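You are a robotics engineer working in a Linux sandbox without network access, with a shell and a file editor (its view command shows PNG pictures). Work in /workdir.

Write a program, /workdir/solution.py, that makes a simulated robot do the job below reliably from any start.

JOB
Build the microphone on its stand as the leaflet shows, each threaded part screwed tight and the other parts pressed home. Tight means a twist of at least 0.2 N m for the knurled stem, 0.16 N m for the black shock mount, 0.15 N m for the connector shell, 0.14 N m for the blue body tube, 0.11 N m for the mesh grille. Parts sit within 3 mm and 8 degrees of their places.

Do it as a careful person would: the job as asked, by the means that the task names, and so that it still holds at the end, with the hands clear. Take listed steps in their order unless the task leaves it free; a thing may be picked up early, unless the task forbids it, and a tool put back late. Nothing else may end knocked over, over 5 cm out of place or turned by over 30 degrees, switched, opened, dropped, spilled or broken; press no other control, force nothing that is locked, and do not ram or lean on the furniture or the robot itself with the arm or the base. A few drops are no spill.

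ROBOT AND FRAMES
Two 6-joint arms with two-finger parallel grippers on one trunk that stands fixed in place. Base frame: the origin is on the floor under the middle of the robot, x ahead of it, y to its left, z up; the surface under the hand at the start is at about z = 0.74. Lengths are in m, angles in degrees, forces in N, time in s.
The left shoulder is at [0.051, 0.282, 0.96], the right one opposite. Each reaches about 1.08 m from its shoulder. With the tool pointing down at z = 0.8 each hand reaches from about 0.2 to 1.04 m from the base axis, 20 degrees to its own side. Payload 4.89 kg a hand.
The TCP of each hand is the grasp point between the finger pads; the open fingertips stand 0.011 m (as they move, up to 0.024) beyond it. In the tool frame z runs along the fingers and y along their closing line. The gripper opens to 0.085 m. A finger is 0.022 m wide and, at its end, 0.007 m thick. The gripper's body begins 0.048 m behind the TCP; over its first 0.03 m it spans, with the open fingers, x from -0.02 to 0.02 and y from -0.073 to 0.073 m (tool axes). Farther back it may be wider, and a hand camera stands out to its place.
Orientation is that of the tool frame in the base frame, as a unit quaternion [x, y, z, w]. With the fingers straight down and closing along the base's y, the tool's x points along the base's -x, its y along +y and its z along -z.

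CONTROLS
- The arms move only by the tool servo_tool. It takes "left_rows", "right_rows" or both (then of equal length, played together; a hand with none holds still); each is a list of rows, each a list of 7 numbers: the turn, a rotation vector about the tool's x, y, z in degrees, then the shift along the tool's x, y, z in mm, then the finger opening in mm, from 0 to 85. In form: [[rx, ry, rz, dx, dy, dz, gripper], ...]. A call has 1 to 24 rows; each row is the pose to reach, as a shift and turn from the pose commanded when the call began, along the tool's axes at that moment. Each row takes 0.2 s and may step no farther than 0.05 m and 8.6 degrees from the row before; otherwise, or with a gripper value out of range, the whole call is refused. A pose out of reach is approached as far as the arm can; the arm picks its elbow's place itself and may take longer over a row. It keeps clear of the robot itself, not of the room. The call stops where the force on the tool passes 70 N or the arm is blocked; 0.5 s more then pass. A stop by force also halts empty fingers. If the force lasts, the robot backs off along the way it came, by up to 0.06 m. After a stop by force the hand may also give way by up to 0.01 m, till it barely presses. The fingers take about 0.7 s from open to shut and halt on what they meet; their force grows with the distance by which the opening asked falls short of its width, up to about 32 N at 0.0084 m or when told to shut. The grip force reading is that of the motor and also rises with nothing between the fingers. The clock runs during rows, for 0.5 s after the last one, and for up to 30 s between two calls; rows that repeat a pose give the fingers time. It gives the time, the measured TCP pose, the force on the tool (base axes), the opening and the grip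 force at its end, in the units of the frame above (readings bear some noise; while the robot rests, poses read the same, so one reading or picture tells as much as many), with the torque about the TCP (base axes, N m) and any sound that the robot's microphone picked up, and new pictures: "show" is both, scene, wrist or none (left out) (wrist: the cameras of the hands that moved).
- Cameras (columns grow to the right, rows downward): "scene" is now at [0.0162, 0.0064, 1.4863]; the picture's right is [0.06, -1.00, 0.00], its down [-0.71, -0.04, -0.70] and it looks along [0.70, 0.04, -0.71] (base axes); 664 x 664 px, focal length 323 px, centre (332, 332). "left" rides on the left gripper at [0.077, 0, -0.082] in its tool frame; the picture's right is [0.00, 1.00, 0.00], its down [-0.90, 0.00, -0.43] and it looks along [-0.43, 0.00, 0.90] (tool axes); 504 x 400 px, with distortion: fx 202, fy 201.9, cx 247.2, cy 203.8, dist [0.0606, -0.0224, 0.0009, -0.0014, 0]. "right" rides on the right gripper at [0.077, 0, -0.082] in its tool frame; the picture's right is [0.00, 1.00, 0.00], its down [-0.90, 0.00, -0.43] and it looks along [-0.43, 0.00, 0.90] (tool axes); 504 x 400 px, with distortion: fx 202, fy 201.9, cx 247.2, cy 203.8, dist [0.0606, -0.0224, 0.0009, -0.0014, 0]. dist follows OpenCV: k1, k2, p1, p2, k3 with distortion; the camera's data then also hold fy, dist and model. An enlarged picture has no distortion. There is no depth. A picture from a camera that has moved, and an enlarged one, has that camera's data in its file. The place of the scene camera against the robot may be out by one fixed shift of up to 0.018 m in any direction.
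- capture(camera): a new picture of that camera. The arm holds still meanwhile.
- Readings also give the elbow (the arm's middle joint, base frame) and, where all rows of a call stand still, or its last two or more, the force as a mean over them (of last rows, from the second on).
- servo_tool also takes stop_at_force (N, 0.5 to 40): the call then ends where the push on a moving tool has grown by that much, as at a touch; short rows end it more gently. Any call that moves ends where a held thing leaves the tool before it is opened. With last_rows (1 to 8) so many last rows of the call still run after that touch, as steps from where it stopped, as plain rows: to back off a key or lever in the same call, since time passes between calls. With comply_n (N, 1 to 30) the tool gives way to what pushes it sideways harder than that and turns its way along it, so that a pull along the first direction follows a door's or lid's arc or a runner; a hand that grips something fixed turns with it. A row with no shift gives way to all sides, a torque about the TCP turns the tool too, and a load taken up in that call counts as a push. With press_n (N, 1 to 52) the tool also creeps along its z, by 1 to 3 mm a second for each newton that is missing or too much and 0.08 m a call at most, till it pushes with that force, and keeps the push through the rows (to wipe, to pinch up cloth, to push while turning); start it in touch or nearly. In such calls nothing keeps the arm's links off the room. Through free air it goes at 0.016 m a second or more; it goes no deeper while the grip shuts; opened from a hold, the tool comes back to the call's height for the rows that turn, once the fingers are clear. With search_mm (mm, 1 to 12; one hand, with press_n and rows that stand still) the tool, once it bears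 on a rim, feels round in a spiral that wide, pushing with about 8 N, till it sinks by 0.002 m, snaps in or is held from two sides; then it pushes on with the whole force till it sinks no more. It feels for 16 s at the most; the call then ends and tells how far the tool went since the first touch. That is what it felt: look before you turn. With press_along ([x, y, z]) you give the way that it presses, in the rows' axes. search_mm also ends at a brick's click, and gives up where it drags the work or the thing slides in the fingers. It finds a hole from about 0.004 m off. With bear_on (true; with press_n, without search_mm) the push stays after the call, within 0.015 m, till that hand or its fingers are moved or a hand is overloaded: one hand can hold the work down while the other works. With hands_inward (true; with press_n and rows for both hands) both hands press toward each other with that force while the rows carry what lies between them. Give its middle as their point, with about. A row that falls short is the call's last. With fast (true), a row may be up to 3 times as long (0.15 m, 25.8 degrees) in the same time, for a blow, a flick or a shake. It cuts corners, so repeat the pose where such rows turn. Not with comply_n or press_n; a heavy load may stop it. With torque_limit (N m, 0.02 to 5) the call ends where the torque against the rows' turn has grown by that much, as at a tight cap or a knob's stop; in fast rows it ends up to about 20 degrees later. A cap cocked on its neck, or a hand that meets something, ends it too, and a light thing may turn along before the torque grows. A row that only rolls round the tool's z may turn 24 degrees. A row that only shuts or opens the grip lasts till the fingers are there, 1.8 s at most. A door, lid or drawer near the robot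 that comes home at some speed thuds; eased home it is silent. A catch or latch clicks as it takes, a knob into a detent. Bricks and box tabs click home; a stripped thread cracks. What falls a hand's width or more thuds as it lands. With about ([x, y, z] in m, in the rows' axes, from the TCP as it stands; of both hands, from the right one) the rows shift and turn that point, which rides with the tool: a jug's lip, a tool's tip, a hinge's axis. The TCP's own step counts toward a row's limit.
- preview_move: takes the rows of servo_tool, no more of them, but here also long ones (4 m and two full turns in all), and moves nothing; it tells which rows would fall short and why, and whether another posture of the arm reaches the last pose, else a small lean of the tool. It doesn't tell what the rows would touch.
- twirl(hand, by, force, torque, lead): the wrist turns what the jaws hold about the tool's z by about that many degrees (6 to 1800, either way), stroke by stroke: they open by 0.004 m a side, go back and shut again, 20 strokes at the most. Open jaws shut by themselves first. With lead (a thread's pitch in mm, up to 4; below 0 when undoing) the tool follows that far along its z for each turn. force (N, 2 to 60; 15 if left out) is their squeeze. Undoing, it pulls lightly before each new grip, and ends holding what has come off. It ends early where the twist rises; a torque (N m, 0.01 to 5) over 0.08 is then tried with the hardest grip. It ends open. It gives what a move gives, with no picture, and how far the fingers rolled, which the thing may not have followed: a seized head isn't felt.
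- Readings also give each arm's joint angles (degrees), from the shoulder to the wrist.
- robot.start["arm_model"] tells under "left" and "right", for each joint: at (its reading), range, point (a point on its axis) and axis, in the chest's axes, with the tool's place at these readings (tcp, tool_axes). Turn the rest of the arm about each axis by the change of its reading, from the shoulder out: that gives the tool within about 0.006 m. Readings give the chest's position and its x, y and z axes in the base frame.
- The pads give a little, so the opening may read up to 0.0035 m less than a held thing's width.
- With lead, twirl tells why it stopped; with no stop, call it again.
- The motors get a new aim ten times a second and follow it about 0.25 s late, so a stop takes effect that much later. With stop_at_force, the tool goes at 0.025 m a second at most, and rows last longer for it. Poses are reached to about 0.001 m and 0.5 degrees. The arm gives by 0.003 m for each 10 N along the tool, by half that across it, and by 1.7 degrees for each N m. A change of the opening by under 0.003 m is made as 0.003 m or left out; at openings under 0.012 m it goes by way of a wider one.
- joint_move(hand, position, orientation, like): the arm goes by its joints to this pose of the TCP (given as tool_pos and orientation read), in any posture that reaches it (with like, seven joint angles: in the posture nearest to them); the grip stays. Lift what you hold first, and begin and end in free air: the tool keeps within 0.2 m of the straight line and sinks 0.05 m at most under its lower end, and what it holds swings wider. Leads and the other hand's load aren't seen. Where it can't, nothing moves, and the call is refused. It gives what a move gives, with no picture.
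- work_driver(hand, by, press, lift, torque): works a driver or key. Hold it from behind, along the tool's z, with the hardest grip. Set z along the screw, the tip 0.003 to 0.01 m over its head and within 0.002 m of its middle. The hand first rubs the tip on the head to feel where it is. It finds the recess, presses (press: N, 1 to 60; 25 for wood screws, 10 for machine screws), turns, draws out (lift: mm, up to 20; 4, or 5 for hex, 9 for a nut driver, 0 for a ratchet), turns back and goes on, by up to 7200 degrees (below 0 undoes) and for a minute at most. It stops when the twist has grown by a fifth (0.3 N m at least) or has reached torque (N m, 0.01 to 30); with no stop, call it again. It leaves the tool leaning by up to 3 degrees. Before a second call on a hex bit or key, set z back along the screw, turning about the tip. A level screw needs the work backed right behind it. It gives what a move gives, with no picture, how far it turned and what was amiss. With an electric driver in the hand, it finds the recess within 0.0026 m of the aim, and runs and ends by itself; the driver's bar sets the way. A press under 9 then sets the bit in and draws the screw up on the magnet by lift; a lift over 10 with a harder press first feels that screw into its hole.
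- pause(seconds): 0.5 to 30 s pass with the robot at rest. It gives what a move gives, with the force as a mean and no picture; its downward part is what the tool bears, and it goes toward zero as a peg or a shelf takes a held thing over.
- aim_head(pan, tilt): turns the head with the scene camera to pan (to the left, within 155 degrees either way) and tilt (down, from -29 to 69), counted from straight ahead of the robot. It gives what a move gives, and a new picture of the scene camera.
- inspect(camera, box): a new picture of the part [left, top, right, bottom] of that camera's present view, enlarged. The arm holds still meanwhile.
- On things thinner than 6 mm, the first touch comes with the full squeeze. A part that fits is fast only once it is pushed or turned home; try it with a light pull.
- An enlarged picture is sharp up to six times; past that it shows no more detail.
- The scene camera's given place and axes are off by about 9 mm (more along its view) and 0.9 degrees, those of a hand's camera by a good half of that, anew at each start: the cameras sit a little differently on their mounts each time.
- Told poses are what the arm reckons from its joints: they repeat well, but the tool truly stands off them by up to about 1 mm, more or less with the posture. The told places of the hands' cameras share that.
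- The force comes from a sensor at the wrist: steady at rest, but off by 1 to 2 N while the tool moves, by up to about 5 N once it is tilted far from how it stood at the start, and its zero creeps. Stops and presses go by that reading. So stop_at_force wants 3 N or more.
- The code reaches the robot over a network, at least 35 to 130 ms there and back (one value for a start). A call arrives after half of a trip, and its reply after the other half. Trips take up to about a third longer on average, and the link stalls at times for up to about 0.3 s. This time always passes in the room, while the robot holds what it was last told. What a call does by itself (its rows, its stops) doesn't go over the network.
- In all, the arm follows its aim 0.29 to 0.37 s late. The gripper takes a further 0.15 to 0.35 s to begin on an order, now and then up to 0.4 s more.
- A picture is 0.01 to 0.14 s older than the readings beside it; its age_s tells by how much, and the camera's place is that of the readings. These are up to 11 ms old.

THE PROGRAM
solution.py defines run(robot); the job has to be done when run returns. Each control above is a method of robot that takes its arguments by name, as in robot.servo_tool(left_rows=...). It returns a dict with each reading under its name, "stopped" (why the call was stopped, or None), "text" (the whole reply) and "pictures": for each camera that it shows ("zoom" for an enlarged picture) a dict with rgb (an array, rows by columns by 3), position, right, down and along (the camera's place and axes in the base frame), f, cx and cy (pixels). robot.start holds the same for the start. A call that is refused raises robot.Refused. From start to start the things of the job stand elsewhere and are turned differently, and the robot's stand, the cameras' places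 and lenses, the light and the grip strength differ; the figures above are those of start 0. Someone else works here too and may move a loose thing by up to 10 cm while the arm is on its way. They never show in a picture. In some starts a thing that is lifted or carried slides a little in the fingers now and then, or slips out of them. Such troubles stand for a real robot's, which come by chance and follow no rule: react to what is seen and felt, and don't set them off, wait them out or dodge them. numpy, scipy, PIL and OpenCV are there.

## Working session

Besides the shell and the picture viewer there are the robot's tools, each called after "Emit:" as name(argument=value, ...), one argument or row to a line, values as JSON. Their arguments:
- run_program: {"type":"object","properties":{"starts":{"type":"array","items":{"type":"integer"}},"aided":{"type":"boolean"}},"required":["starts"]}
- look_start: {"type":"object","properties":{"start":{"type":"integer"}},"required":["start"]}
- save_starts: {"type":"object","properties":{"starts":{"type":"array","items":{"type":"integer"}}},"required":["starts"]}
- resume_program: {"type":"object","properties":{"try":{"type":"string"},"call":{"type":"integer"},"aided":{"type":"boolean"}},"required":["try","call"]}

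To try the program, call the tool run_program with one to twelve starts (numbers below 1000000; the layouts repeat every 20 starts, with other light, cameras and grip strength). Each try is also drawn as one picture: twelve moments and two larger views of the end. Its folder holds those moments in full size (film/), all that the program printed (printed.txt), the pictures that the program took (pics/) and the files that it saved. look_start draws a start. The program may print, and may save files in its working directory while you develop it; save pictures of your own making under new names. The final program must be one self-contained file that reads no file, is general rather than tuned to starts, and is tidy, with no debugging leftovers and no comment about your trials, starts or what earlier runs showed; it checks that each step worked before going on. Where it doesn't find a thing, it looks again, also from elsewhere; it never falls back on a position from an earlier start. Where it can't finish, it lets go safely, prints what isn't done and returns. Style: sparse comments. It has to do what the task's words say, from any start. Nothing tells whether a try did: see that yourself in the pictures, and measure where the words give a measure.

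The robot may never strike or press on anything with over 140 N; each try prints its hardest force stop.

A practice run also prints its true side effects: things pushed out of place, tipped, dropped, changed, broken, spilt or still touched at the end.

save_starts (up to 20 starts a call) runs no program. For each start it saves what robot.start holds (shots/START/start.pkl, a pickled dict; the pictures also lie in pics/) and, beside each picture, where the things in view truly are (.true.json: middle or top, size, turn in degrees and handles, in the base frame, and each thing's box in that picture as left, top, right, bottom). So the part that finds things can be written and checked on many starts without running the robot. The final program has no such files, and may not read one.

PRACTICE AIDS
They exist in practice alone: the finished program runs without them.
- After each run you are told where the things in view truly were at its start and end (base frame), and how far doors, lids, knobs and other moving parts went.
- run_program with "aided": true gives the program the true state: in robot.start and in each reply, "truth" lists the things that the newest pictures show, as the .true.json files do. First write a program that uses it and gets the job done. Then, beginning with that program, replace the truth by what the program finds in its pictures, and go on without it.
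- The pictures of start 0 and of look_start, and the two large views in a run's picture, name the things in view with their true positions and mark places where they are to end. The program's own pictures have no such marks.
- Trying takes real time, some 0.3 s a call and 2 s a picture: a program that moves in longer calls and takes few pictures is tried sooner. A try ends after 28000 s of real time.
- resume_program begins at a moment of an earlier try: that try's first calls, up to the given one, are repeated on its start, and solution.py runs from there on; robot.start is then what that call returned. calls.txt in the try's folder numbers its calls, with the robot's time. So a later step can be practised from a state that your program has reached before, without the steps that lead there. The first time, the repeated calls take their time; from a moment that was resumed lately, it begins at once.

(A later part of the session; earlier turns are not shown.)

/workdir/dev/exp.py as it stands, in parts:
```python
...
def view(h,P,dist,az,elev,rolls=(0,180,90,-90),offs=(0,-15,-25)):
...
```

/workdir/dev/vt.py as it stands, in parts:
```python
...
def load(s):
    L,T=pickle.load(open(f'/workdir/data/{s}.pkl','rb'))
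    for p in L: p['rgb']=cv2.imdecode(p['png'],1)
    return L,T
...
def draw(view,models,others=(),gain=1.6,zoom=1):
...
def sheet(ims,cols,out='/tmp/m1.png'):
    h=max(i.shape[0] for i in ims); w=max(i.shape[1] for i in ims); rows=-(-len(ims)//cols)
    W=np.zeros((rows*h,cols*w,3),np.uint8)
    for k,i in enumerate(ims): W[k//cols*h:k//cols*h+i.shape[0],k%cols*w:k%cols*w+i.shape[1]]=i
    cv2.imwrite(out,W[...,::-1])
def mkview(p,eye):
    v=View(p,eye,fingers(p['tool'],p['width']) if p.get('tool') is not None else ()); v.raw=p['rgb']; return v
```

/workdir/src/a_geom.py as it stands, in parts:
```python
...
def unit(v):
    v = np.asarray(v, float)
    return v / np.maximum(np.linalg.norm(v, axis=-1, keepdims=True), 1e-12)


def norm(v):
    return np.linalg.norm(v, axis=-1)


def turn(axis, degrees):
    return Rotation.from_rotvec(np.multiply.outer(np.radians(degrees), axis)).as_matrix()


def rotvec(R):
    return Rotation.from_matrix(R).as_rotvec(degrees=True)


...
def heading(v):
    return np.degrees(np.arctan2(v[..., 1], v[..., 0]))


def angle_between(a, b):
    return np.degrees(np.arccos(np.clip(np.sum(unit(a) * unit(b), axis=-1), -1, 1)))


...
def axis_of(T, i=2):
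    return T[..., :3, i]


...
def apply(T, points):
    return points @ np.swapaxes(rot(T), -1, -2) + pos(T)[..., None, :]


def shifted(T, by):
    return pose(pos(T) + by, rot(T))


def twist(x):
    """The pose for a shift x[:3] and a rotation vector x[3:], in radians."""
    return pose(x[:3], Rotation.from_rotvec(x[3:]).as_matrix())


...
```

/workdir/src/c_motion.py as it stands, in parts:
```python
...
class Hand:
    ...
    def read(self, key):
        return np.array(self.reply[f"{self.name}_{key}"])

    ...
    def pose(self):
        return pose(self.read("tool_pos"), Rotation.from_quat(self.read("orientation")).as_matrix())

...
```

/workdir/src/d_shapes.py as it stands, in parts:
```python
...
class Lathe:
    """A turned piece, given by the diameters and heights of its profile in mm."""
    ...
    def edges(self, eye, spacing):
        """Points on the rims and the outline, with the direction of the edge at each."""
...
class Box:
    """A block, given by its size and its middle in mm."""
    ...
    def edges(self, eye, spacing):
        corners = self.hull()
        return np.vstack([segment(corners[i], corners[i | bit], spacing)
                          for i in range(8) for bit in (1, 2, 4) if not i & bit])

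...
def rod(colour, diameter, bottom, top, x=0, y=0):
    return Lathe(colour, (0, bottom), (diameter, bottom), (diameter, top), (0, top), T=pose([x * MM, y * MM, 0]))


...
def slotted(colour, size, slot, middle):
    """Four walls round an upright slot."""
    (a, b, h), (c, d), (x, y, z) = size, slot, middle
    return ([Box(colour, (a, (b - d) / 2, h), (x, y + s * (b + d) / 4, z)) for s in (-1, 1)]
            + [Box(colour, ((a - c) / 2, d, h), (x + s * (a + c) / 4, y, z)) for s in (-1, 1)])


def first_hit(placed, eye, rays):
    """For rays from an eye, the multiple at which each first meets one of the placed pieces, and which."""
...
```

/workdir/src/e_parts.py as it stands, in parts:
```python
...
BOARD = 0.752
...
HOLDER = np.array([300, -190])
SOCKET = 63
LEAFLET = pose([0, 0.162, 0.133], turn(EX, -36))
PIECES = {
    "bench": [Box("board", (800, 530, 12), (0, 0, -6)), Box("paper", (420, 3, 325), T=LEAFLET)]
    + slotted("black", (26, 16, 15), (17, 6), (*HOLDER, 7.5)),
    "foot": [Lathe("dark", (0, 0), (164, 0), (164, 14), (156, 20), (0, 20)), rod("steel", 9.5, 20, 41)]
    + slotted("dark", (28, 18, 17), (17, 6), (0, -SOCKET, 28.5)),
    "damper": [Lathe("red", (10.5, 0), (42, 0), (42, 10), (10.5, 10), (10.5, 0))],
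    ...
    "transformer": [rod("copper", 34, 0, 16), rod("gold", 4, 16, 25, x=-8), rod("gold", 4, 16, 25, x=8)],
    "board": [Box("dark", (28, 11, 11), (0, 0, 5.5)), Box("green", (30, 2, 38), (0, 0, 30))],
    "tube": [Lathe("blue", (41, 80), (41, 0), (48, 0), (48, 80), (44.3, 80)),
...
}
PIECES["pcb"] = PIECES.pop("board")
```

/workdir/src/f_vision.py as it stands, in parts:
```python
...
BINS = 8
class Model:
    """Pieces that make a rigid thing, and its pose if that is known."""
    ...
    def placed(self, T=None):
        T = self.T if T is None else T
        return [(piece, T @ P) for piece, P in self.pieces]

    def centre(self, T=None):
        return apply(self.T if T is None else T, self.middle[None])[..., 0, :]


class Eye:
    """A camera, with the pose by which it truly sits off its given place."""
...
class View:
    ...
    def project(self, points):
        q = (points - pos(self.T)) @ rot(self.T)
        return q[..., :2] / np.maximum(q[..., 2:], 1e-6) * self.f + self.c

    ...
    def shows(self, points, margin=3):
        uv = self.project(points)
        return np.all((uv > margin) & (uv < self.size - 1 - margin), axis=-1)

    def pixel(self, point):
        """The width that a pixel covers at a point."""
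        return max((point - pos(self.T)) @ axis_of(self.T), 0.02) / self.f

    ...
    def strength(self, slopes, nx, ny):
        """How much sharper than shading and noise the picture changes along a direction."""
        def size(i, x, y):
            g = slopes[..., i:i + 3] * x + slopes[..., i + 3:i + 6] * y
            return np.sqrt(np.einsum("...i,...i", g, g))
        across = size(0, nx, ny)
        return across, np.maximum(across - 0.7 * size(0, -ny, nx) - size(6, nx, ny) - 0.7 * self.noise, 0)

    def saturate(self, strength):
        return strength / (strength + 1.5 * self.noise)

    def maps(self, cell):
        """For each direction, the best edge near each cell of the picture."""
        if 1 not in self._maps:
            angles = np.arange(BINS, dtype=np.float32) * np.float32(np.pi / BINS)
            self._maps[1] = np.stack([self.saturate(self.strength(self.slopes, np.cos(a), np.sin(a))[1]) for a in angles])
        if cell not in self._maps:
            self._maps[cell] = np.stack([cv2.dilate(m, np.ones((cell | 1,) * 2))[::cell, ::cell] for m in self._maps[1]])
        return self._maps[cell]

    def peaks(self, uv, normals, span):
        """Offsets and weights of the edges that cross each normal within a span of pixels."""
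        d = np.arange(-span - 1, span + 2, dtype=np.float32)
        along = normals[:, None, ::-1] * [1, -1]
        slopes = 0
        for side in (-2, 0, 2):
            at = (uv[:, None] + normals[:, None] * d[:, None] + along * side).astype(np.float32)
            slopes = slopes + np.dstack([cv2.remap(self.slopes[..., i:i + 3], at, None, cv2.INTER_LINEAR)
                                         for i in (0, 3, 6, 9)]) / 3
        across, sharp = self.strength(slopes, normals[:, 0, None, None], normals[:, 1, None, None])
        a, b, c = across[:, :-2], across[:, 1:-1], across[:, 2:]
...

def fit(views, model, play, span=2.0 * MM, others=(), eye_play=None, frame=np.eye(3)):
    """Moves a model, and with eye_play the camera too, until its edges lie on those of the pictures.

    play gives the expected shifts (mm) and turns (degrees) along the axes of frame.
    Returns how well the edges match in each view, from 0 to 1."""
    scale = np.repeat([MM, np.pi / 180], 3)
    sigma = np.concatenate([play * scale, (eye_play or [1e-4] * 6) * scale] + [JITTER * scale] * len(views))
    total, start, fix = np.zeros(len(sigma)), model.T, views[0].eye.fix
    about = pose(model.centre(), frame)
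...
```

View /tmp/m1.png

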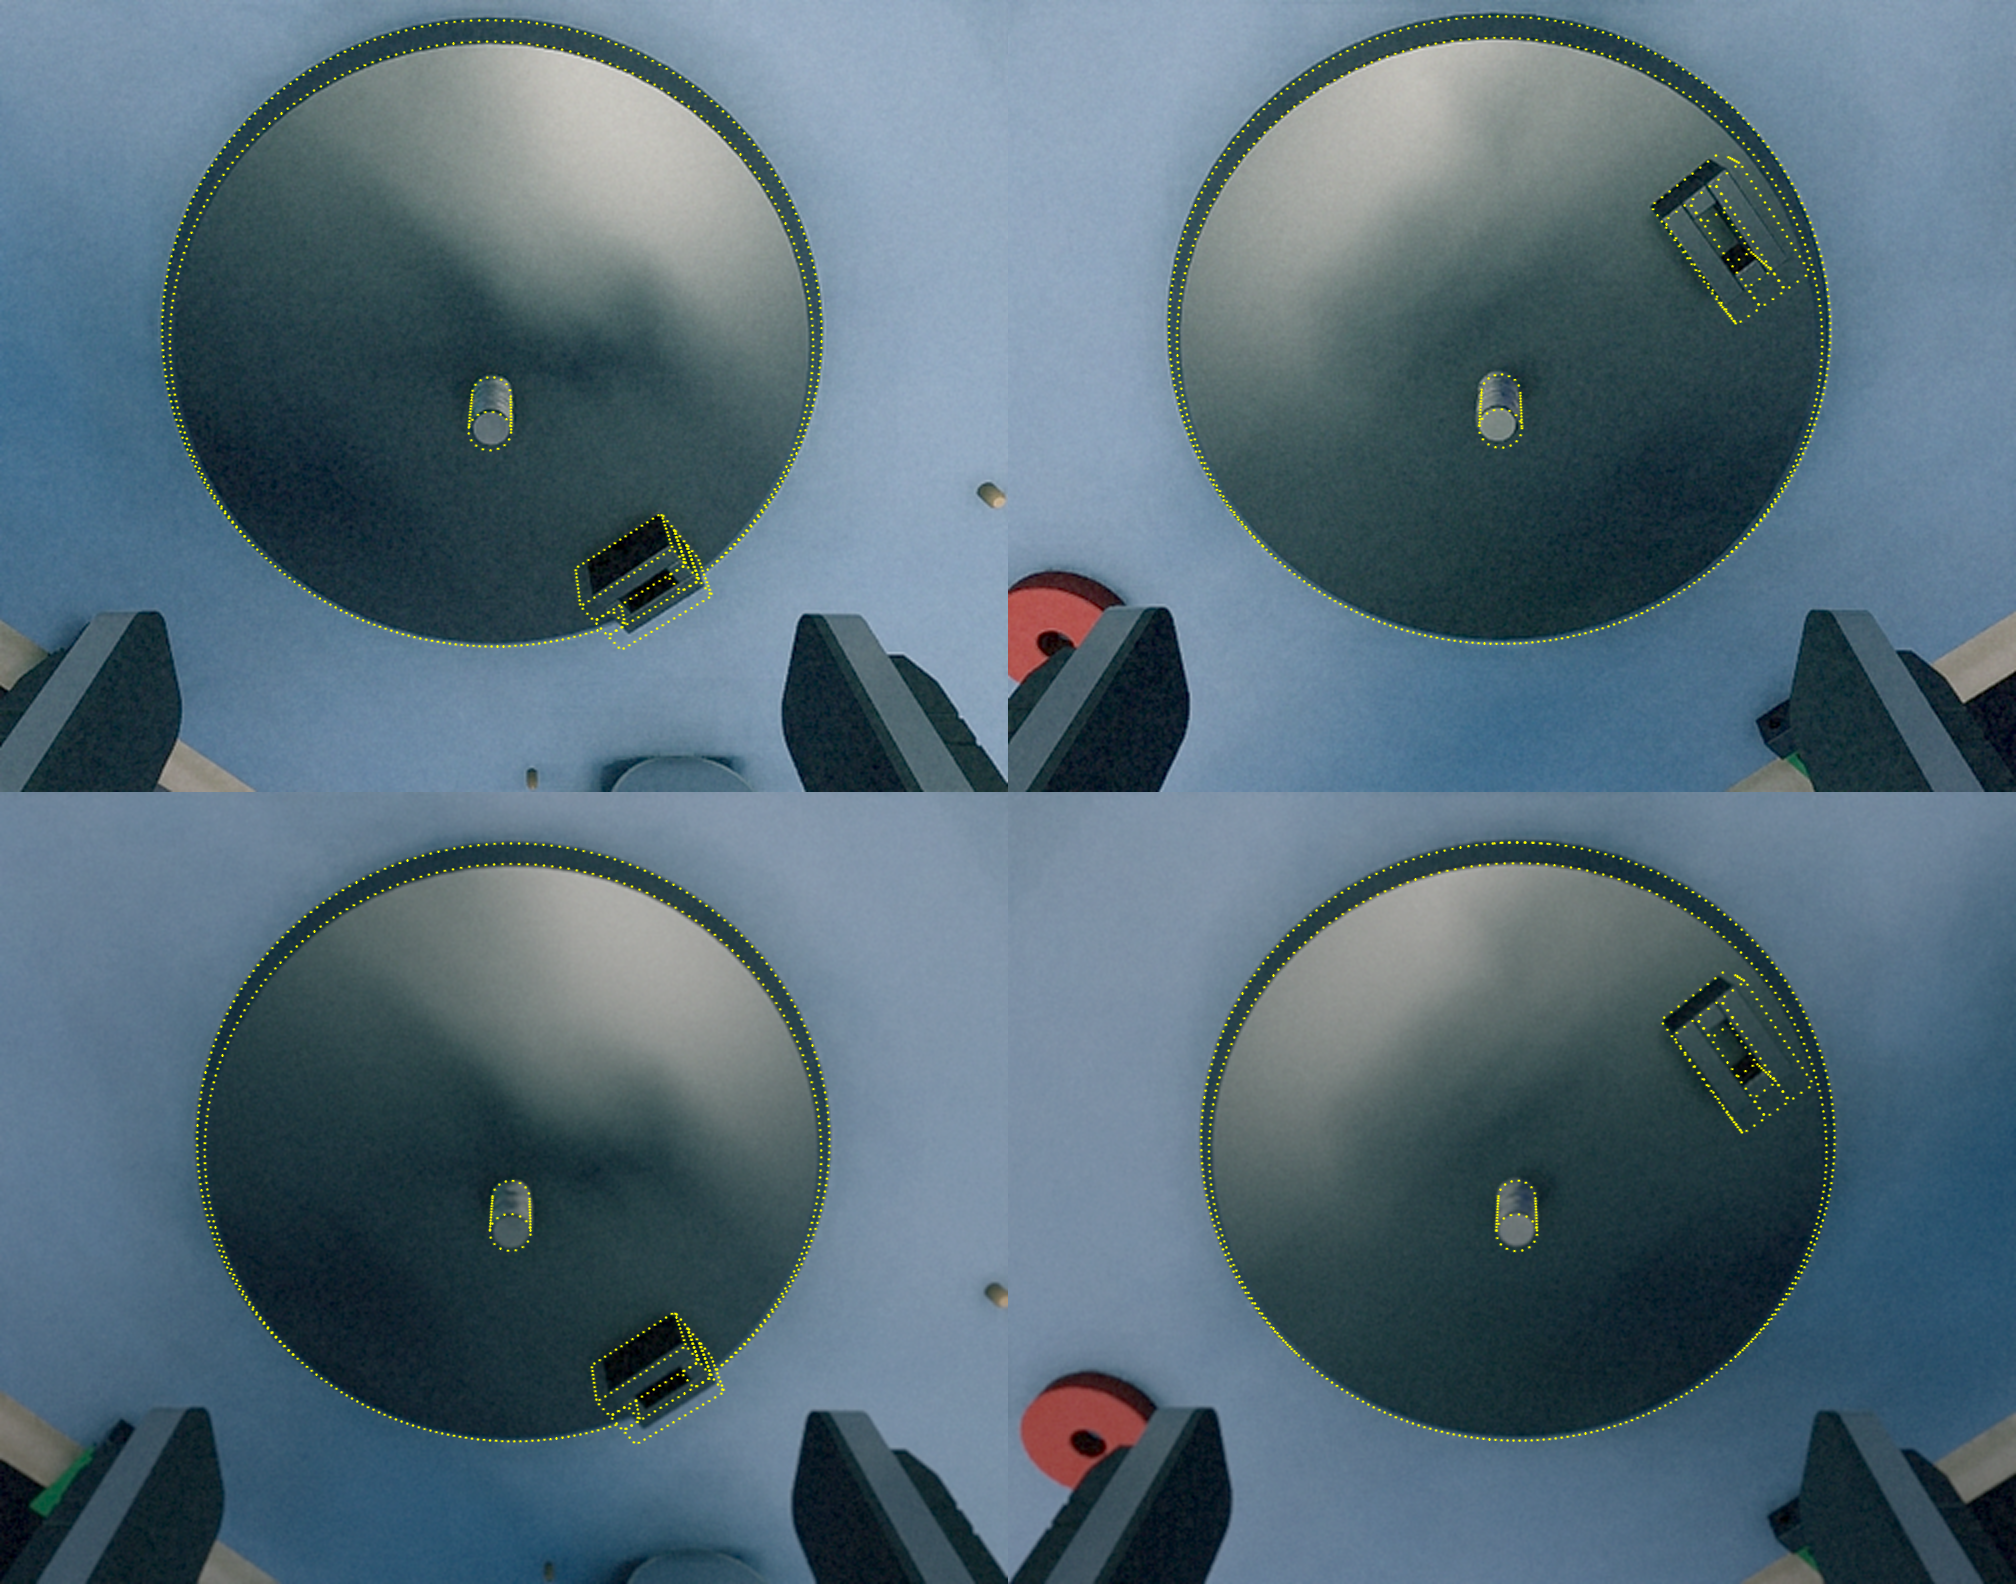

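```bash
cd /workdir; cat > dev/ba.py <<'E'
from vt import *
def all_edges(pieces,T,eye,spacing):
    out=[]
    for p in pieces:
        P=T@p.T; e=p.edges((eye-pos(P))@rot(P),spacing); out.append(np.hstack([apply(P,e[:,:3]),e[:,3:]@rot(P).T]))
    return np.vstack(out)
def adjust(build,par,groups,sig=2.0,spans=(8,6,4,3,3,3,3),eye_play=None,fixed=()):
    """groups: list of dict(views,T,play). Refines shared dimensions, poses and eyes."""
    names=[k for k in par if k not in fixed]; scale=np.repeat([MM,np.pi/180],3)
    eyes=list({id(v.eye):v.eye for g in groups for v in g['views']}.values())
    n=len(names)+6*len(groups)+6*len(eyes)
    sigma=np.concatenate([[sig]*len(names)]+[np.array(g['play'])*scale for g in groups]+[np.array(eye_play or [1e-3]*6)*scale]*len(eyes))
    total=np.zeros(n)
    for span in spans:
        pieces=build(**par); pert=[build(**{**par,k:par[k]+1e-4}) for k in names]; model=Model(pieces)
        Js,O,Wt=[],[],[]
        for gi,g in enumerate(groups):
            c=model.centre(g['T'])
            for v in g['views']:
                v.jitter=np.eye(4); eye=pos(v.T); sp=max(4*v.pixel(c),model.reach/80)*1.01371
                E=all_edges(pieces,g['T'],eye,sp); P=E[:,:3]
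                al=(v.project(P+E[:,3:]*1e-4)-v.project(P))*1e4; rays=P-eye
                ok=(first_hit(model.placed(g['T'])+v.blockers,eye,rays)[0]>1-.4*MM/norm(rays))&(norm(al)*norm(rays)/v.f>.3)&v.shows(P,5)
                if ok.sum()<5: continue
                nn=unit(al[ok])[:,::-1]*[1,-1]; q=(P[ok]-eye)@rot(v.T)
                m=np.column_stack([nn,-np.sum(nn*q[:,:2],1)/q[:,2]])*v.f/q[:,2:]; push=m@rot(v.T).T
                J=np.zeros((ok.sum(),n),np.float32)
                for j,pp in enumerate(pert):
                    E2=all_edges(pp,g['T'],eye,sp)
                    if len(E2)==len(E):
                        d=(E2[ok,:3]-P[ok])/1e-4; d[norm(d)>.01]=0; J[:,j]=np.sum(d*push,1)
                a=len(names)+6*gi; J[:,a:a+6]=np.hstack([push,np.cross(P[ok]-c,push)])
                a=len(names)+6*len(groups)+6*eyes.index(v.eye); J[:,a:a+6]=-np.hstack([m,np.cross(q,m)])
                o,w=v.peaks(v.project(P[ok]),nn,span+1); Js.append(J); O.append(o); Wt.append(w)
        J=np.vstack(Js)*sigma; O=np.vstack(O); Wt=np.vstack(Wt); x=np.zeros(n)
        for s in np.geomspace(span/2,span/3.5,6):
            near=Wt*np.exp(-.5*((O-(J@x)[:,None])/s)**2); sh=near/(near.sum(1,keepdims=True)+.25); w=sh.sum(1)/4
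            H=J.T@(J*w[:,None])+np.eye(n); x=np.linalg.solve(H,J.T@np.sum(sh*O,1)/4-total)
        total+=x; st=x*sigma
        for j,k in enumerate(names): par[k]+=st[j]
        for gi,g in enumerate(groups):
            a=len(names)+6*gi; A=pose(model.centre(g['T'])); g['T']=A@twist(st[a:a+6])@inv(A)@g['T']
        for ei,e in enumerate(eyes):
            a=len(names)+6*len(groups)+6*ei; e.fix=e.fix@twist(st[a:a+6])
    sd=np.sqrt(np.diag(np.linalg.inv(H)))*sigma
    print('match %.3f'%(Wt*np.exp(-.5*((O-(J@x)[:,None])/1.5)**2)).max(1).mean(),' '.join(f'{k}={par[k]:.2f}({sd[j]:.2f})' for j,k in enumerate(names)))
    return Model(build(**par))
E
cat > /tmp/t2.py <<'E'
import sys; sys.path.insert(0,'/workdir/dev')
from ba import *
def build(D,h1,d,h,sd,sh,a,b,H,c,e,y):
    return [Lathe("dark", (0, 0), (D, 0), (D, h1), (d, h), (0, h)), rod("steel", sd, h, sh)]+slotted("dark", (a,b,H-h), (c,e), (0, -y, (H+h)/2))
par=dict(D=164,h1=14,d=155,h=20,sd=9,sh=40,a=25,b=16,H=35,c=16,e=5.5,y=62)
G=[]
for s in (100,102,107):
  L,T=load(s)
  for cam in ('left','right'):
    eye=Eye(cam); V=[mkview(p,eye) for p in L if p['tag']=='foot' and p['cam']==cam]
    t=T['foot']; foot=Model(build(**par),pose([*t['centre'][:2],BOARD],turn(EZ,t['yaw'])))
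    for span in (12,4): q=fit(V,foot,[5,5,.1,.2,.2,.3],span*MM,eye_play=[4,4,5,.6,.6,.6])
    G.append(dict(views=V,T=foot.T,play=[1,1,.3,.2,.2,.5],s=s,cam=cam,t=t))
for i in range(2): m=adjust(build,par,G,eye_play=[4,4,5,.6,.6,.6],spans=(6,4,3,3,3))
ims=[]
for g in G:
    e=g['views'][0].eye; print(g['s'],g['cam'],(pos(g['T'])-[*g['t']['centre'][:2],BOARD])/MM,rotvec(rot(g['T'])@turn(EZ,-g['t']['yaw'])),pos(e.fix)/MM,rotvec(rot(e.fix)))
pickle.dump({(g['s'],g['cam']):g['views'][0].eye.fix for g in G},open('/workdir/data/eyes.pkl','wb'))
for g in G[:2]:
    m.T=g['T']; ims+=[draw(v,[m],zoom=2) for v in g['views'][2::2]]
sheet(ims,2)
E
time python3 /tmp/t2.py
```

```text
match 0.748 D=163.86(0.06) h1=13.44(0.46) d=153.92(0.06) h=19.56(0.46) sd=8.70(0.07) sh=39.69(0.49) a=23.84(0.07) b=15.84(0.06) H=34.79(0.46) c=15.07(0.14) e=6.57(0.06) y=61.91(0.04)
match 0.748 D=163.86(0.06) h1=13.29(0.46) d=153.92(0.06) h=19.42(0.46) sd=8.69(0.07) sh=39.54(0.49) a=23.83(0.07) b=15.83(0.06) H=34.65(0.46) c=15.06(0.14) e=6.57(0.06) y=61.90(0.04)
100 left [ 0.203 -0.394  0.03 ] [-0.019  0.024  0.369] [ 1.896 -1.417  3.937] [-0.465  0.34  -0.419]
100 right [ 0.323 -0.238  0.003] [0.028 0.094 0.085] [ 0.937 -2.321 -3.768] [ 0.098 -0.626 -0.135]
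102 left [ 0.602 -0.848  0.036] [-0.185  0.075  0.051] [-0.72  -1.769 14.109] [ 0.729 -0.086  0.109]
102 right [ 0.477 -0.229  0.002] [0.077 0.069 0.192] [-1.466 -9.344  1.906] [-0.403 -0.194 -0.237]
107 left [0.027 0.152 0.006] [-0.166  0.049 -0.322] [3.149 1.33  2.319] [ 0.207  0.031 -0.067]
107 right [-0.158  0.213 -0.008] [-0.033  0.079 -0.397] [ 2.707 -1.293  2.608] [-0.099 -0.388  0.079]
real	0m22.926s
user	0m29.012s
sys	0m0.761s
```

```bash
cd /workdir; python3 - <<'E'
import re
s=open('src/e_parts.py').read()
s=s.replace('''(164, 14), (156, 20), (0, 20)), rod("steel", 9.5, 20, 41)]
    + slotted("dark", (28, 18, 17), (17, 6), (0, -SOCKET, 28.5)),''','''(164, 14), (154, 20), (0, 20)), rod("steel", 8.7, 20, 40.2)]
    + slotted("dark", (24, 16, 15), (15, 6.6), (0, -SOCKET, 27.5)),''').replace('SOCKET = 63','SOCKET = 62')
s=s.replace('''    "board": [Box("dark"''','''    "pcb": [Box("dark"''').replace('PIECES["pcb"] = PIECES.pop("board")\n','')
open('src/e_parts.py','w').write(s)
s=open('src/f_vision.py').read()
s=s.replace('''def fit(views''','''def rate(view, model, starts, places, step):
    """How well the picture shows the model in each start pose, shifted to each place."""
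    scores = np.zeros((len(starts), len(places)), np.float32)
    centres = places + model.centre(starts).mean(axis=0)
    shown = np.flatnonzero(view.shows(centres))
    if not len(shown):
        return scores
    patches = np.round((centres[shown] - centres[shown].mean(axis=0)) / (0.35 * (pos(view.T)[2] - BOARD)))
    for patch in np.unique(patches, axis=0):
        members = shown[np.all(patches == patch, axis=1)]
        middle = places[members].mean(axis=0)
        cell = max(1, round(step / view.pixel(centres[members].mean(axis=0))))
        maps = view.maps(cell)
        shifts = ((places[members] - middle) @ rot(view.T)).astype(np.float32)
        for i, start in enumerate(starts):
            points, normals = view.edges(model, shifted(start, middle), model.reach / 9)
            layers = np.round(heading(normals) * BINS / 180).astype(int) % BINS
            scores[i, members] = view.lookup(maps, cell, layers, points, shifts)
    return scores


def fit(views''')
s=s.replace('''            self._maps[cell] = np.stack([cv2.dilate(m, np.ones((cell | 1,) * 2))[::cell, ::cell] for m in self._maps[1]])
        return self._maps[cell]
''','''            self._maps[cell] = np.stack([cv2.dilate(m, np.ones((cell | 1,) * 2))[::cell, ::cell] for m in self._maps[1]])
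        maps = self._maps[cell] - np.float32(0.25)
        maps[:, [0, -1]] = maps[:, :, [0, -1]] = 0
        return maps

    def lookup(self, maps, cell, layers, points, shifts):
        """The mean of the maps at the points, for each shift along the camera's axes."""
        q = ((points - pos(self.T)) @ rot(self.T)).astype(np.float32)
        scale = np.float32(self.f / cell) / np.maximum(q[:, 2] + shifts[:, 2:], np.float32(0.01))
        u, v = (np.clip((q[:, i] + shifts[:, i:i + 1]) * scale + np.float32(self.c[i] / cell + 0.5),
                        0, maps.shape[2 - i] - 1).astype(np.int32) for i in (0, 1))
        return maps.take((layers.astype(np.int32) * maps.shape[1] + v) * maps.shape[2] + u).mean(axis=1)
''')
s=s.replace('''        if 1 not in self._maps:
            angles = np.arange(BINS, dtype=np.float32) * np.float32(np.pi / BINS)
            self._maps[1] = np.stack([self.saturate(self.strength(self.slopes, np.cos(a), np.sin(a))[1]) for a in angles])
''','''        if 1 not in self._maps:
            angles = np.arange(BINS, dtype=np.float32) * np.float32(np.pi / BINS)
            self._maps[1] = np.stack([self.saturate(self.strength(self.slopes, np.cos(a), np.sin(a))[1]) for a in angles])
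''')
open('src/f_vision.py','w').write(s)
E
cat >> dev/vt.py <<'E'
def grid(r,step):
    g=np.arange(-r,r+step/2,step); return np.stack(np.meshgrid(g,g,[0.]),-1).reshape(-1,3)
def local(views,m,t,r=4*MM,step=1*MM):
    c=np.array(t['centre']); yaws=np.arange(0,360,5.)
    R=turn(EZ,yaws)@turn(EX,t['tilt']); st=pose(c-R@m.middle,R)
    if t['tilt']==0: st[:,2,3]=BOARD
    pl=grid(r,step); S=sum(rate(v,m,st,pl,step) for v in views)/len(views); i,j=np.unravel_index(S.argmax(),S.shape)
    m.T=shifted(st[i],pl[j]); return S.max()
E
cat > /tmp/t3.py <<'E'
import sys; sys.path.insert(0,'/workdir/dev')
from ba import *
F=pickle.load(open('/workdir/data/eyes.pkl','rb')); ims=[]; out={}
for s in (100,102,107):
  L,T=load(s)
  for k in 'damper stem mount shell transformer pcb tube deck grille'.split():
    ps=[p for p in L if p['tag']==k]
    if not ps: continue
    eye=Eye(ps[0]['cam']); eye.fix=F[s,eye.name]; V=[mkview(p,eye) for p in ps]; m=Model(PIECES[k]); t=ps[0]['truth'][k]
    t0=time.time(); sc=local(V,m,t); t1=time.time()
    q=fit(V,m,[3,3,1,.3,.3,5] if t['tilt']==0 else [3,3,2,3,3,5]); out[s,k]=m.T
    print(s,k,round(sc,2),q,(m.centre()-t['centre'])/MM,heading(axis_of(m.T,0 if t['tilt']==0 else 2)).round(1),t['yaw'],angle_between(axis_of(m.T),EZ).round(1),round(t1-t0,2),round(time.time()-t1,2))
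    if (s==100 or s==107 and k in('tube','grille')): ims+=[draw(V[0],[m],zoom=1.3)]
sheet(ims,3); pickle.dump(out,open('/tmp/poses.pkl','wb'))
E
time python3 /tmp/t3.py
```

```text
100 damper 0.38 [0.673 0.704] [ 0.034 -0.192 -2.192] -160.0 -4.0 0.1 0.3 0.13
100 stem 0.34 [0.511 0.454] [ 0.786 -0.524 -2.282] 111.1 -162.0 90.8 0.29 0.13
100 mount 0.27 [0.371 0.368] [-0.316 -0.767 -0.607] -90.3 -135.0 0.9 0.35 0.15
100 shell 0.4 [0.488 0.52 ] [ 0.02  -0.213 -3.556] -15.0 60.0 0.4 0.28 0.17
100 transformer 0.45 [0.546 0.558] [ 0.158 -0.468 -1.51 ] 169.8 -10.0 0.2 0.43 0.16
100 pcb 0.43 [0.6   0.614] [ 0.604 -0.094 -2.07 ] 179.2 -91.0 92.3 0.28 0.11
100 deck 0.49 [0.638 0.625] [-0.141 -0.248 -1.721] -10.0 -129.0 0.2 0.33 0.14
102 damper 0.46 [0.693 0.734] [ 1.349 -0.442 -1.92 ] -85.0 -49.0 0.1 0.26 0.12
102 stem 0.42 [0.503 0.513] [ 1.053 -0.268 -1.875] 177.9 95.0 90.0 0.28 0.12
102 mount 0.29 [0.412 0.391] [ 0.09  -0.225 -0.633] -134.7 173.0 0.9 0.36 0.15
102 shell 0.45 [0.576 0.555] [ 0.431  0.108 -3.154] 90.0 88.0 0.1 0.31 0.14
102 transformer 0.48 [0.579 0.55 ] [ 0.995 -0.377 -0.747] 172.8 173.0 0.2 0.31 0.12
102 deck 0.52 [0.667 0.625] [ 1.261  0.024 -1.733] 180.0 -54.0 0.2 0.31 0.14
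102 grille 0.55 [0.549 0.565] [0.046 0.426 0.077] -25.0 155.0 91.3 0.34 0.14
107 mount 0.28 [0.39  0.394] [-0.428 -0.539  0.362] -75.0 120.0 0.3 0.32 0.14
107 shell 0.42 [0.483 0.499] [-0.014 -0.419 -3.311] -85.0 40.0 0.3 0.32 0.16
107 transformer 0.31 [0.488 0.518] [-0.244 -0.364 -1.139] -20.4 -21.0 0.1 0.37 0.13
107 tube 0.32 [0.629 0.702] [ 0.176 -0.238 -2.139] -166.9 -169.0 89.1 0.32 0.13
107 deck 0.52 [0.671 0.652] [-0.129  0.609 -1.741] 125.0 33.0 0.2 0.33 0.13
107 grille 0.53 [0.539 0.598] [-0.007 -0.39  -0.877] 99.2 99.0 90.4 0.28 0.13
real	0m10.750s
user	0m10.642s
sys	0m0.192s
```

View /tmp/m1.png

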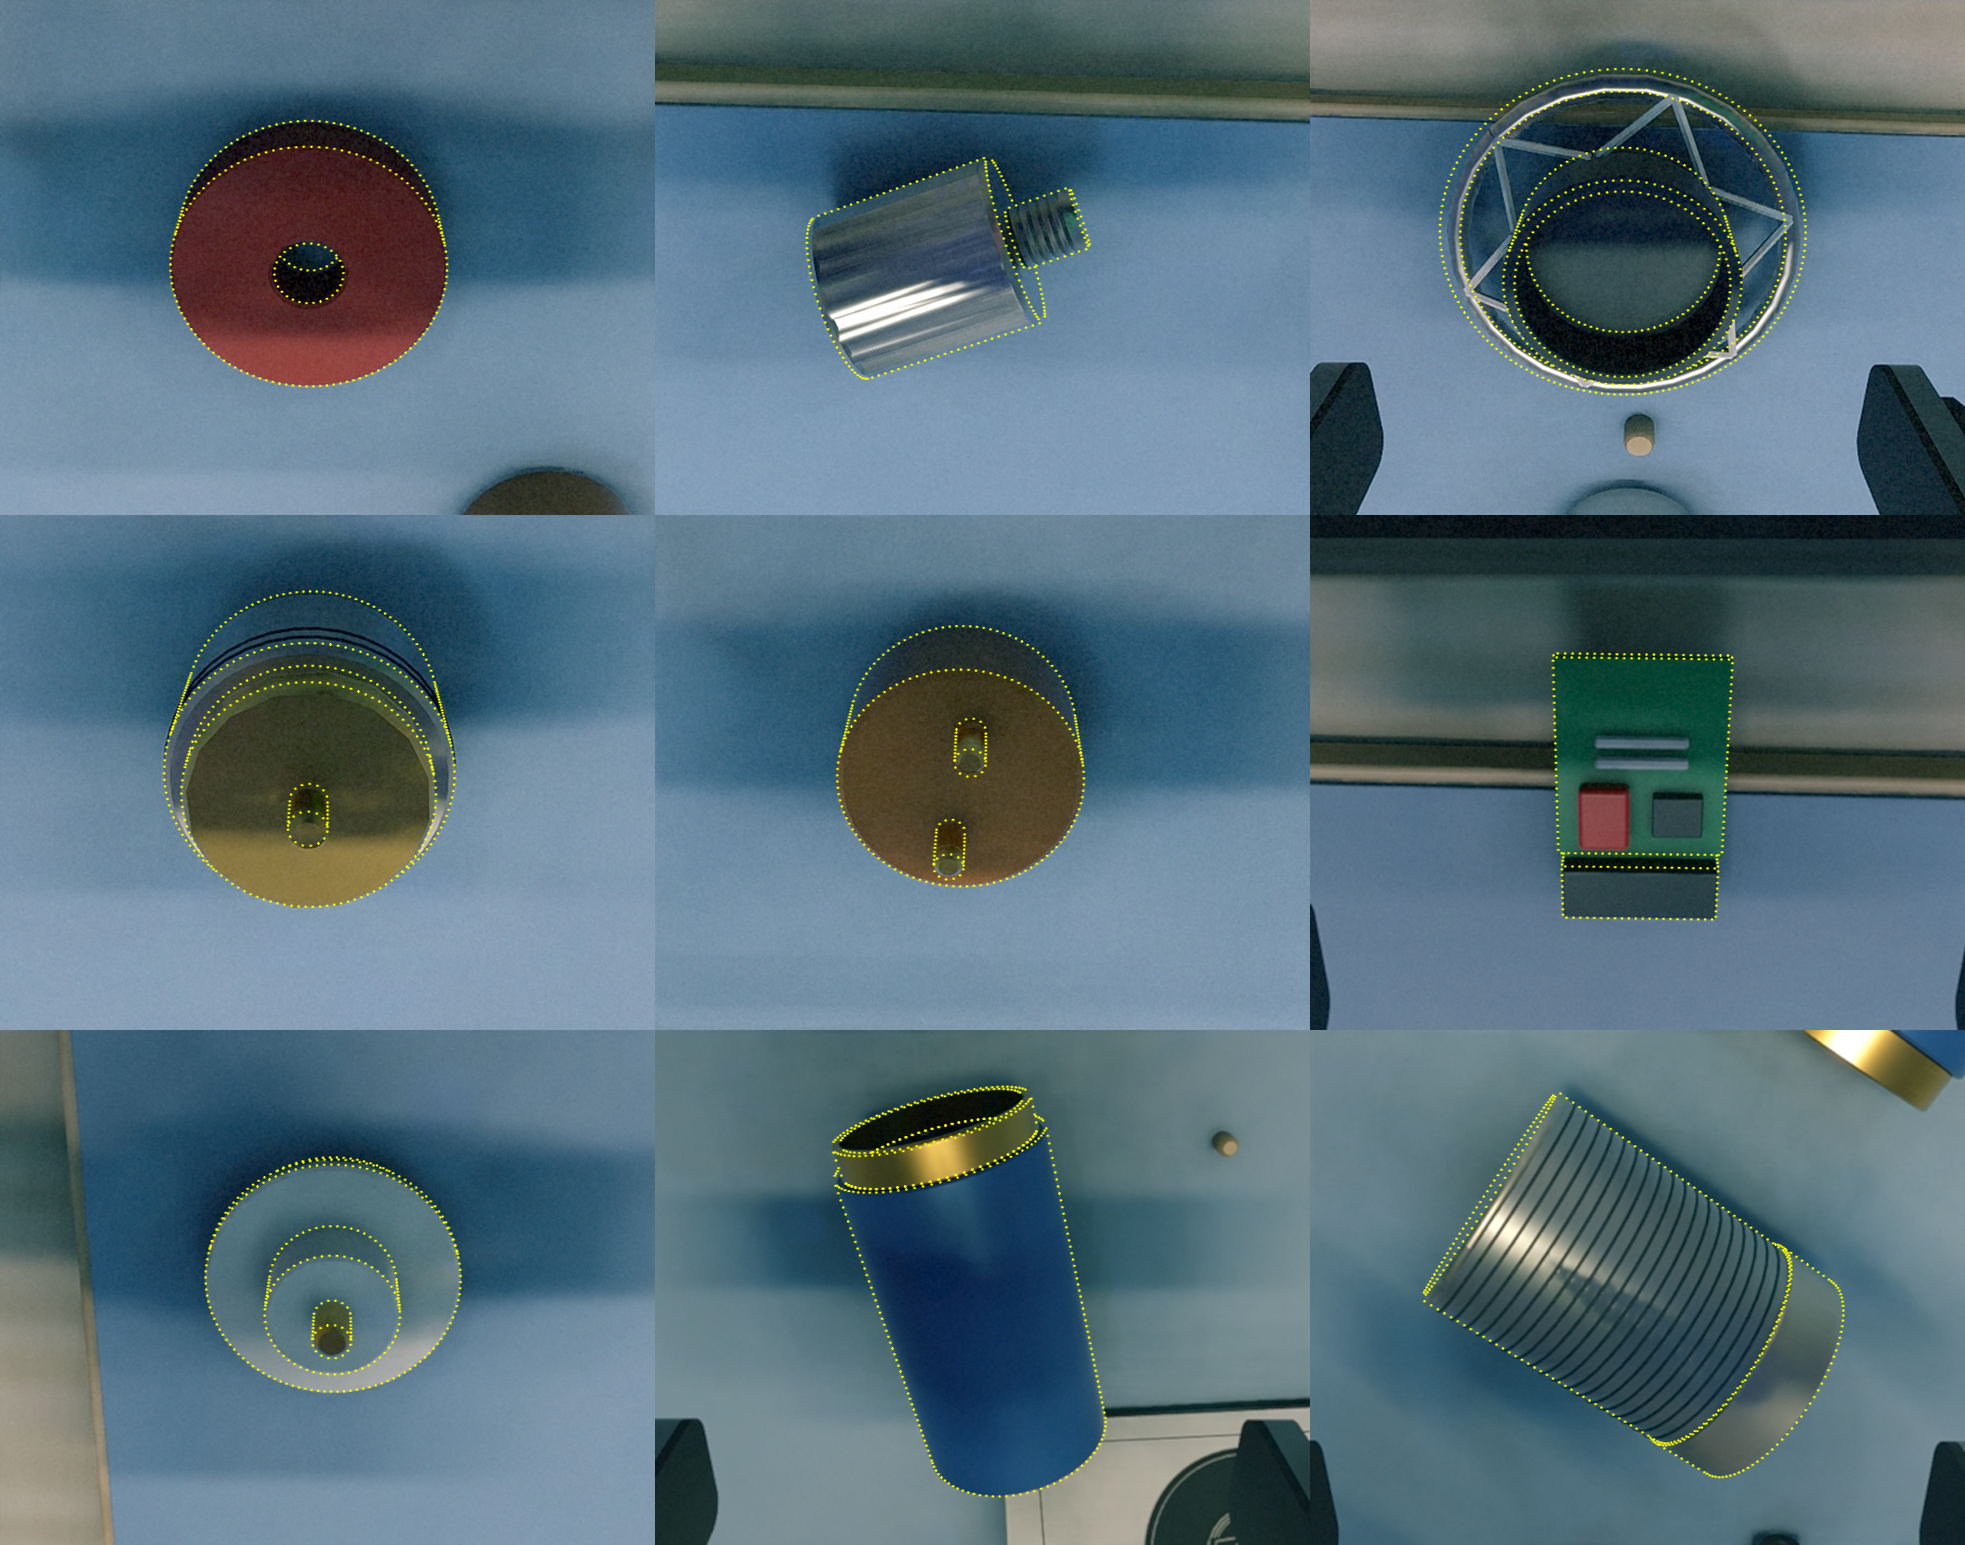

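```bash
cd /workdir; python3 - <<'E'
s=open('dev/ba.py').read()
s=s.replace("""        pieces=build(**par); pert=[build(**{**par,k:par[k]+1e-4}) for k in names]; model=Model(pieces)
""","""        allp=build(**par); allpert=[build(**{**par,k:par[k]+1e-4}) for k in names]; models={k:Model(v) for k,v in allp.items()}
""").replace("""            c=model.centre(g['T'])
""","""            model=models[g['k']]; pieces=allp[g['k']]; pert=[p[g['k']] if nm.startswith(g['k'][:3]+'_') else None for p,nm in zip(allpert,names)]
            c=model.centre(g['T'])
""").replace("""                    E2=all""","""                    if pp is None: continue
                    E2=all""").replace("A=pose(model.centre(g['T']))","A=pose(models[g['k']].centre(g['T']))").replace("return Model(build(**par))","return {k:Model(v) for k,v in build(**par).items()}")
s=s.replace("""    print('match %.3f'%(Wt*np.exp(-.5*((O-(J@x)[:,None])/1.5)**2)).max(1).mean(),' '.join(f'{k}={par[k]:.2f}({sd[j]:.2f})' for j,k in enumerate(names)))""",
"""    print('match %.3f'%(Wt*np.exp(-.5*((O-(J@x)[:,None])/1.5)**2)).max(1).mean())
    for pre in dict.fromkeys(k[:3] for k in names): print('  ',pre,' '.join(f'{k[4:]}={par[k]:.2f}({sd[j]:.2f})' for j,k in enumerate(names) if k[:3]==pre))""")
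s=s.replace("J=np.vstack(Js)*sigma;","J=np.vstack(Js)*sigma.astype(np.float32);").replace("H=J.T@(J*w[:,None])+np.eye(n); x=np.linalg.solve(H,J.T@np.sum(sh*O,1)/4-total)","H=J.T@(J*w[:,None].astype(np.float32))+np.eye(n); x=np.linalg.solve(H,J.T@(np.sum(sh*O,1)/4).astype(np.float32)-total)")
open('dev/ba.py','w').write(s)
E
cat > dev/dims.py <<'E'
from ba import *
from types import SimpleNamespace as NS
par=dict(foo=dict(D=164,h1=12.5,d=154,h=18.5,sd=8.7,sh=38.7,a=24,b=16,H=33.7,c=15,e=6.6,y=62),
 dam=dict(D=42,h=10,d=11),ste=dict(D=26,h=28,d=9,H=38),mou=dict(D=54,z0=10,h=31,d=49,zf=12,R=88,r=78,zr=13),
 she=dict(D=48,h=28,g=39.5,gh=35,p=6,H=44),tra=dict(D=34,h=16,p=4,H=25,x=8),pcb=dict(a=28,b=11,c=11,w=30,H=49),
 tub=dict(D=48,h=80,c=44.3,H=87,b=41),dec=dict(D=44,h0=6,h=8.5,b=22,bh=20,p=6,H=28),gri=dict(D=51,h=14,d=50,H=72))
par={f'{a}_{k}':v for a in par for k,v in par[a].items()}
def build(**P):
    g=lambda a:NS(**{k[4:]:v for k,v in P.items() if k[:3]==a}); o={}
    p=g('foo'); o['foot']=[Lathe("dark",(0,0),(p.D,0),(p.D,p.h1),(p.d,p.h),(0,p.h)),rod("steel",p.sd,p.h,p.sh)]+slotted("dark",(p.a,p.b,p.H-p.h),(p.c,p.e),(0,-p.y,(p.H+p.h)/2))
    p=g('dam'); o['damper']=[Lathe("red",(p.d,0),(p.D,0),(p.D,p.h),(p.d,p.h),(p.d,0))]
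    p=g('ste'); o['stem']=[rod("steel",p.D,0,p.h),rod("steel",p.d,p.h,p.H)]
    p=g('mou'); o['mount']=[Lathe("black",(0,p.z0),(p.D,p.z0),(p.D,p.h),(p.d,p.h),(p.d,p.zf),(0,p.zf)),Lathe("steel",(p.r,p.zr),(p.R,p.zr)),rod("black",24,0,p.z0)]
    p=g('she'); o['shell']=[rod("steel",p.D,0,p.h),Lathe("gold",(p.g,p.h),(p.g,p.gh),(p.p,p.gh),(p.p,p.H),(0,p.H))]
    p=g('tra'); o['transformer']=[rod("copper",p.D,0,p.h),rod("gold",p.p,p.h,p.H,x=-p.x),rod("gold",p.p,p.h,p.H,x=p.x)]
    p=g('pcb'); o['pcb']=[Box("dark",(p.a,p.b,p.c),(0,0,p.c/2)),Box("green",(p.w,2,p.H-p.c),(0,0,(p.H+p.c)/2))]
    p=g('tub'); o['tube']=[Lathe("blue",(p.b,p.h),(p.b,0),(p.D,0),(p.D,p.h),(p.c,p.h)),Lathe("gold",(p.c,p.h),(p.c,p.H),(p.b,p.H),(p.b,p.h))]
    p=g('dec'); o['deck']=[Lathe("cream",(0,0),(40.3,0),(40.3,p.h0),(p.D,p.h0),(p.D,p.h),(p.b,p.h),(p.b,p.bh),(0,p.bh)),rod("gold",p.p,p.bh,p.H)]
    p=g('gri'); o['grille']=[Lathe("steel",(46,70),(46,0),(p.D,0),(p.D,p.h),(p.d,p.h),(p.d,p.H),(0,p.H))]
    return o
if __name__=='__main__':
    F=pickle.load(open('/workdir/data/eyes.pkl','rb')); P=pickle.load(open('/tmp/poses.pkl','rb')); G=[]; B=build(**par)
    for s in (100,102,107):
        L,T=load(s); eyes={c:Eye(c) for c in ('left','right')}
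        for c,e in eyes.items():
            e.fix=F[s,c]; V=[mkview(p,e) for p in L if p['tag']=='foot' and p['cam']==c][::1]; t=T['foot']
            m=Model(B['foot'],pose([*t['centre'][:2],BOARD],turn(EZ,t['yaw']))); fit(V,m,[5,5,.1,.2,.2,.3],3*MM,eye_play=[4,4,5,.6,.6,.6])
            G.append(dict(k='foot',views=V,T=m.T,play=[1,1,.2,.2,.2,.5],s=s,t=t))
        for (s2,k),X in P.items():
            if s2!=s: continue
            ps=[p for p in L if p['tag']==k]; t=ps[0]['truth'][k]; V=[mkview(p,eyes[p['cam']]) for p in ps]
            m=Model(B[k],X.copy()); m.T[2,3]+=(BOARD-X[2,3]) if t['tilt']==0 else t['centre'][2]-m.centre()[2]
            play=[2,2,.2,.2,.2,3] if t['tilt']==0 else [2,2,.4,1,1,3]
            G.append(dict(k=k,views=V,T=m.T,play=play,s=s,t=t))
    for i in range(2): M=adjust(build,par,G,eye_play=[4,4,5,.6,.6,.6],spans=(6,4,3,3),sig=1.5)
    for g in G:
        e=g['views'][0].eye; print(g['s'],g['k'],(M[g['k']].centre(g['T'])-g['t']['centre'])/MM,(pos(g['T'])[2]-BOARD)/MM,*((pos(e.fix)/MM,rotvec(rot(e.fix))) if g['k']=='foot' else ()))
    pickle.dump({(g['s'],g['views'][0].eye.name):g['views'][0].eye.fix for g in G},open('/workdir/data/eyes2.pkl','wb'))
    ims=[]
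    for k in 'mount shell stem grille tube deck'.split():
        g=[g for g in G if g['k']==k][-1]; M[k].T=g['T']; ims.append(draw(g['views'][1],[M[k]],zoom=1.3))
    sheet(ims,3)
E
cd dev; time python3 dims.py
```

```text
match 0.690
   foo D=163.89(0.06) h1=14.01(0.13) d=153.95(0.06) h=20.12(0.13) sd=8.71(0.07) sh=40.20(0.21) a=23.84(0.07) b=15.83(0.06) H=35.34(0.14) c=15.08(0.14) e=6.56(0.06) y=61.93(0.04)
   dam D=41.88(0.04) h=9.05(0.10) d=11.15(0.07)
   ste D=25.86(0.05) h=26.82(0.06) d=9.50(0.12) H=37.09(0.09)
   mou D=54.82(0.06) z0=11.79(0.31) h=30.16(0.16) d=49.35(0.08) zf=14.21(0.20) R=84.74(0.07) r=82.20(0.07) zr=13.01(0.16)
   she D=46.29(0.04) h=29.22(0.13) g=38.13(0.04) gh=35.22(0.13) p=5.99(0.07) H=42.82(0.19)
   tra D=33.80(0.03) h=15.13(0.10) p=3.92(0.05) H=25.67(0.16) x=8.01(0.03)
   pcb a=27.81(0.15) b=11.27(0.31) c=10.08(0.10) w=29.98(0.10) H=48.91(0.10)
   tub D=47.57(0.10) h=78.81(0.15) c=43.57(0.26) H=86.61(0.14) b=40.84(0.45)
   dec D=44.03(0.04) h0=7.15(0.12) h=7.14(0.12) b=21.92(0.04) bh=18.32(0.12) p=5.66(0.07) H=28.36(0.24)
   gri D=50.35(0.10) h=13.44(0.06) d=50.18(0.07) H=71.28(0.08)
match 0.698
   foo D=163.86(0.06) h1=14.05(0.13) d=153.92(0.06) h=20.17(0.13) sd=8.70(0.07) sh=40.28(0.21) a=23.83(0.07) b=15.82(0.06) H=35.39(0.14) c=15.07(0.14) e=6.56(0.06) y=61.91(0.04)
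   dam D=41.86(0.04) h=9.11(0.10) d=11.16(0.07)
   ste D=25.87(0.05) h=26.80(0.06) d=9.52(0.12) H=37.05(0.09)
   mou D=54.76(0.06) z0=12.07(0.31) h=30.38(0.16) d=49.31(0.08) zf=14.42(0.20) R=84.58(0.07) r=84.58(0.07) zr=13.40(0.15)
   she D=45.63(0.04) h=28.80(0.13) g=38.17(0.04) gh=35.75(0.13) p=6.03(0.07) H=43.15(0.19)
   tra D=33.78(0.03) h=15.08(0.10) p=4.01(0.04) H=23.26(0.14) x=8.03(0.03)
   pcb a=27.84(0.16) b=11.51(0.32) c=9.77(0.09) w=29.99(0.10) H=48.95(0.10)
   tub D=47.60(0.10) h=78.76(0.15) c=43.55(0.26) H=86.61(0.14) b=40.95(0.45)
   dec D=44.01(0.04) h0=6.96(0.11) h=6.94(0.11) b=21.92(0.04) bh=18.13(0.12) p=5.70(0.07) H=25.59(0.19)
   gri D=50.29(0.10) h=13.43(0.06) d=50.13(0.07) H=71.25(0.08)
100 foot [ 0.215 -0.389  0.618] 0.4781968710571016 [ 2.075 -0.69   2.848] [-0.423  0.308 -0.435]
100 foot [ 0.354 -0.243  0.034] -0.10590544104316368 [ 0.791 -2.087 -4.36 ] [ 0.091 -0.601 -0.126]
100 damper [-0.067 -0.2   -0.371] 0.07176006267262114
100 stem [ 0.471 -0.075 -0.692] 12.933165806119584
100 mount [-0.226 -0.482  0.395] 0.20268605385276306
100 shell [-0.297 -0.325 -1.296] -0.8675257096043554
100 transformer [ 0.075 -0.419 -0.055] 0.31450628876394937
100 pcb [ 0.622 -0.113 -1.603] 4.1393545098517
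100 deck [-0.103 -0.323 -0.695] 0.5096669413985344
102 foot [ 0.638 -0.79   0.366] 0.2266542789174375 [-0.371 -1.255 13.241] [ 0.75  -0.152  0.075]
102 foot [ 0.498 -0.25  -0.233] -0.3730123844567501 [-1.182 -9.243  1.577] [-0.415 -0.248 -0.262]
102 damper [ 1.161 -0.394 -0.36 ] 0.0830943164937814
102 stem [ 1.147 -0.247 -0.218] 12.38594474688659
102 mount [ 0.331  0.1   -0.132] -0.3245942497811516
102 shell [ 0.16  -0.058 -1.298] -0.868717485294157
102 transformer [ 0.838 -0.261  0.568] 0.9365281728881403
102 deck [ 1.143  0.086 -0.974] 0.23113133830432453
102 grille [0.011 0.401 0.575] 26.695107502218818
107 foot [0.049 0.21  0.425] 0.28464154547735987 [3.09  1.696 1.359] [ 0.189  0.043 -0.062]
107 foot [-0.134  0.221 -0.049] -0.1888021351991176 [ 2.417 -1.172  2.061] [-0.122 -0.332  0.093]
107 mount [-0.327 -0.511  0.386] 0.1941018225924962
107 shell [-0.12  -0.592 -1.331] -0.9024983581089607
107 transformer [-0.268 -0.44   0.042] 0.41045328993349894
107 tube [-0.102 -0.52  -1.208] 22.97131122126439
107 deck [-0.071  0.5   -0.816] 0.38926813090167656
107 grille [-0.165 -0.146  0.466] 25.65702858364438
real	0m27.220s
user	0m31.184s
sys	0m1.994s
```

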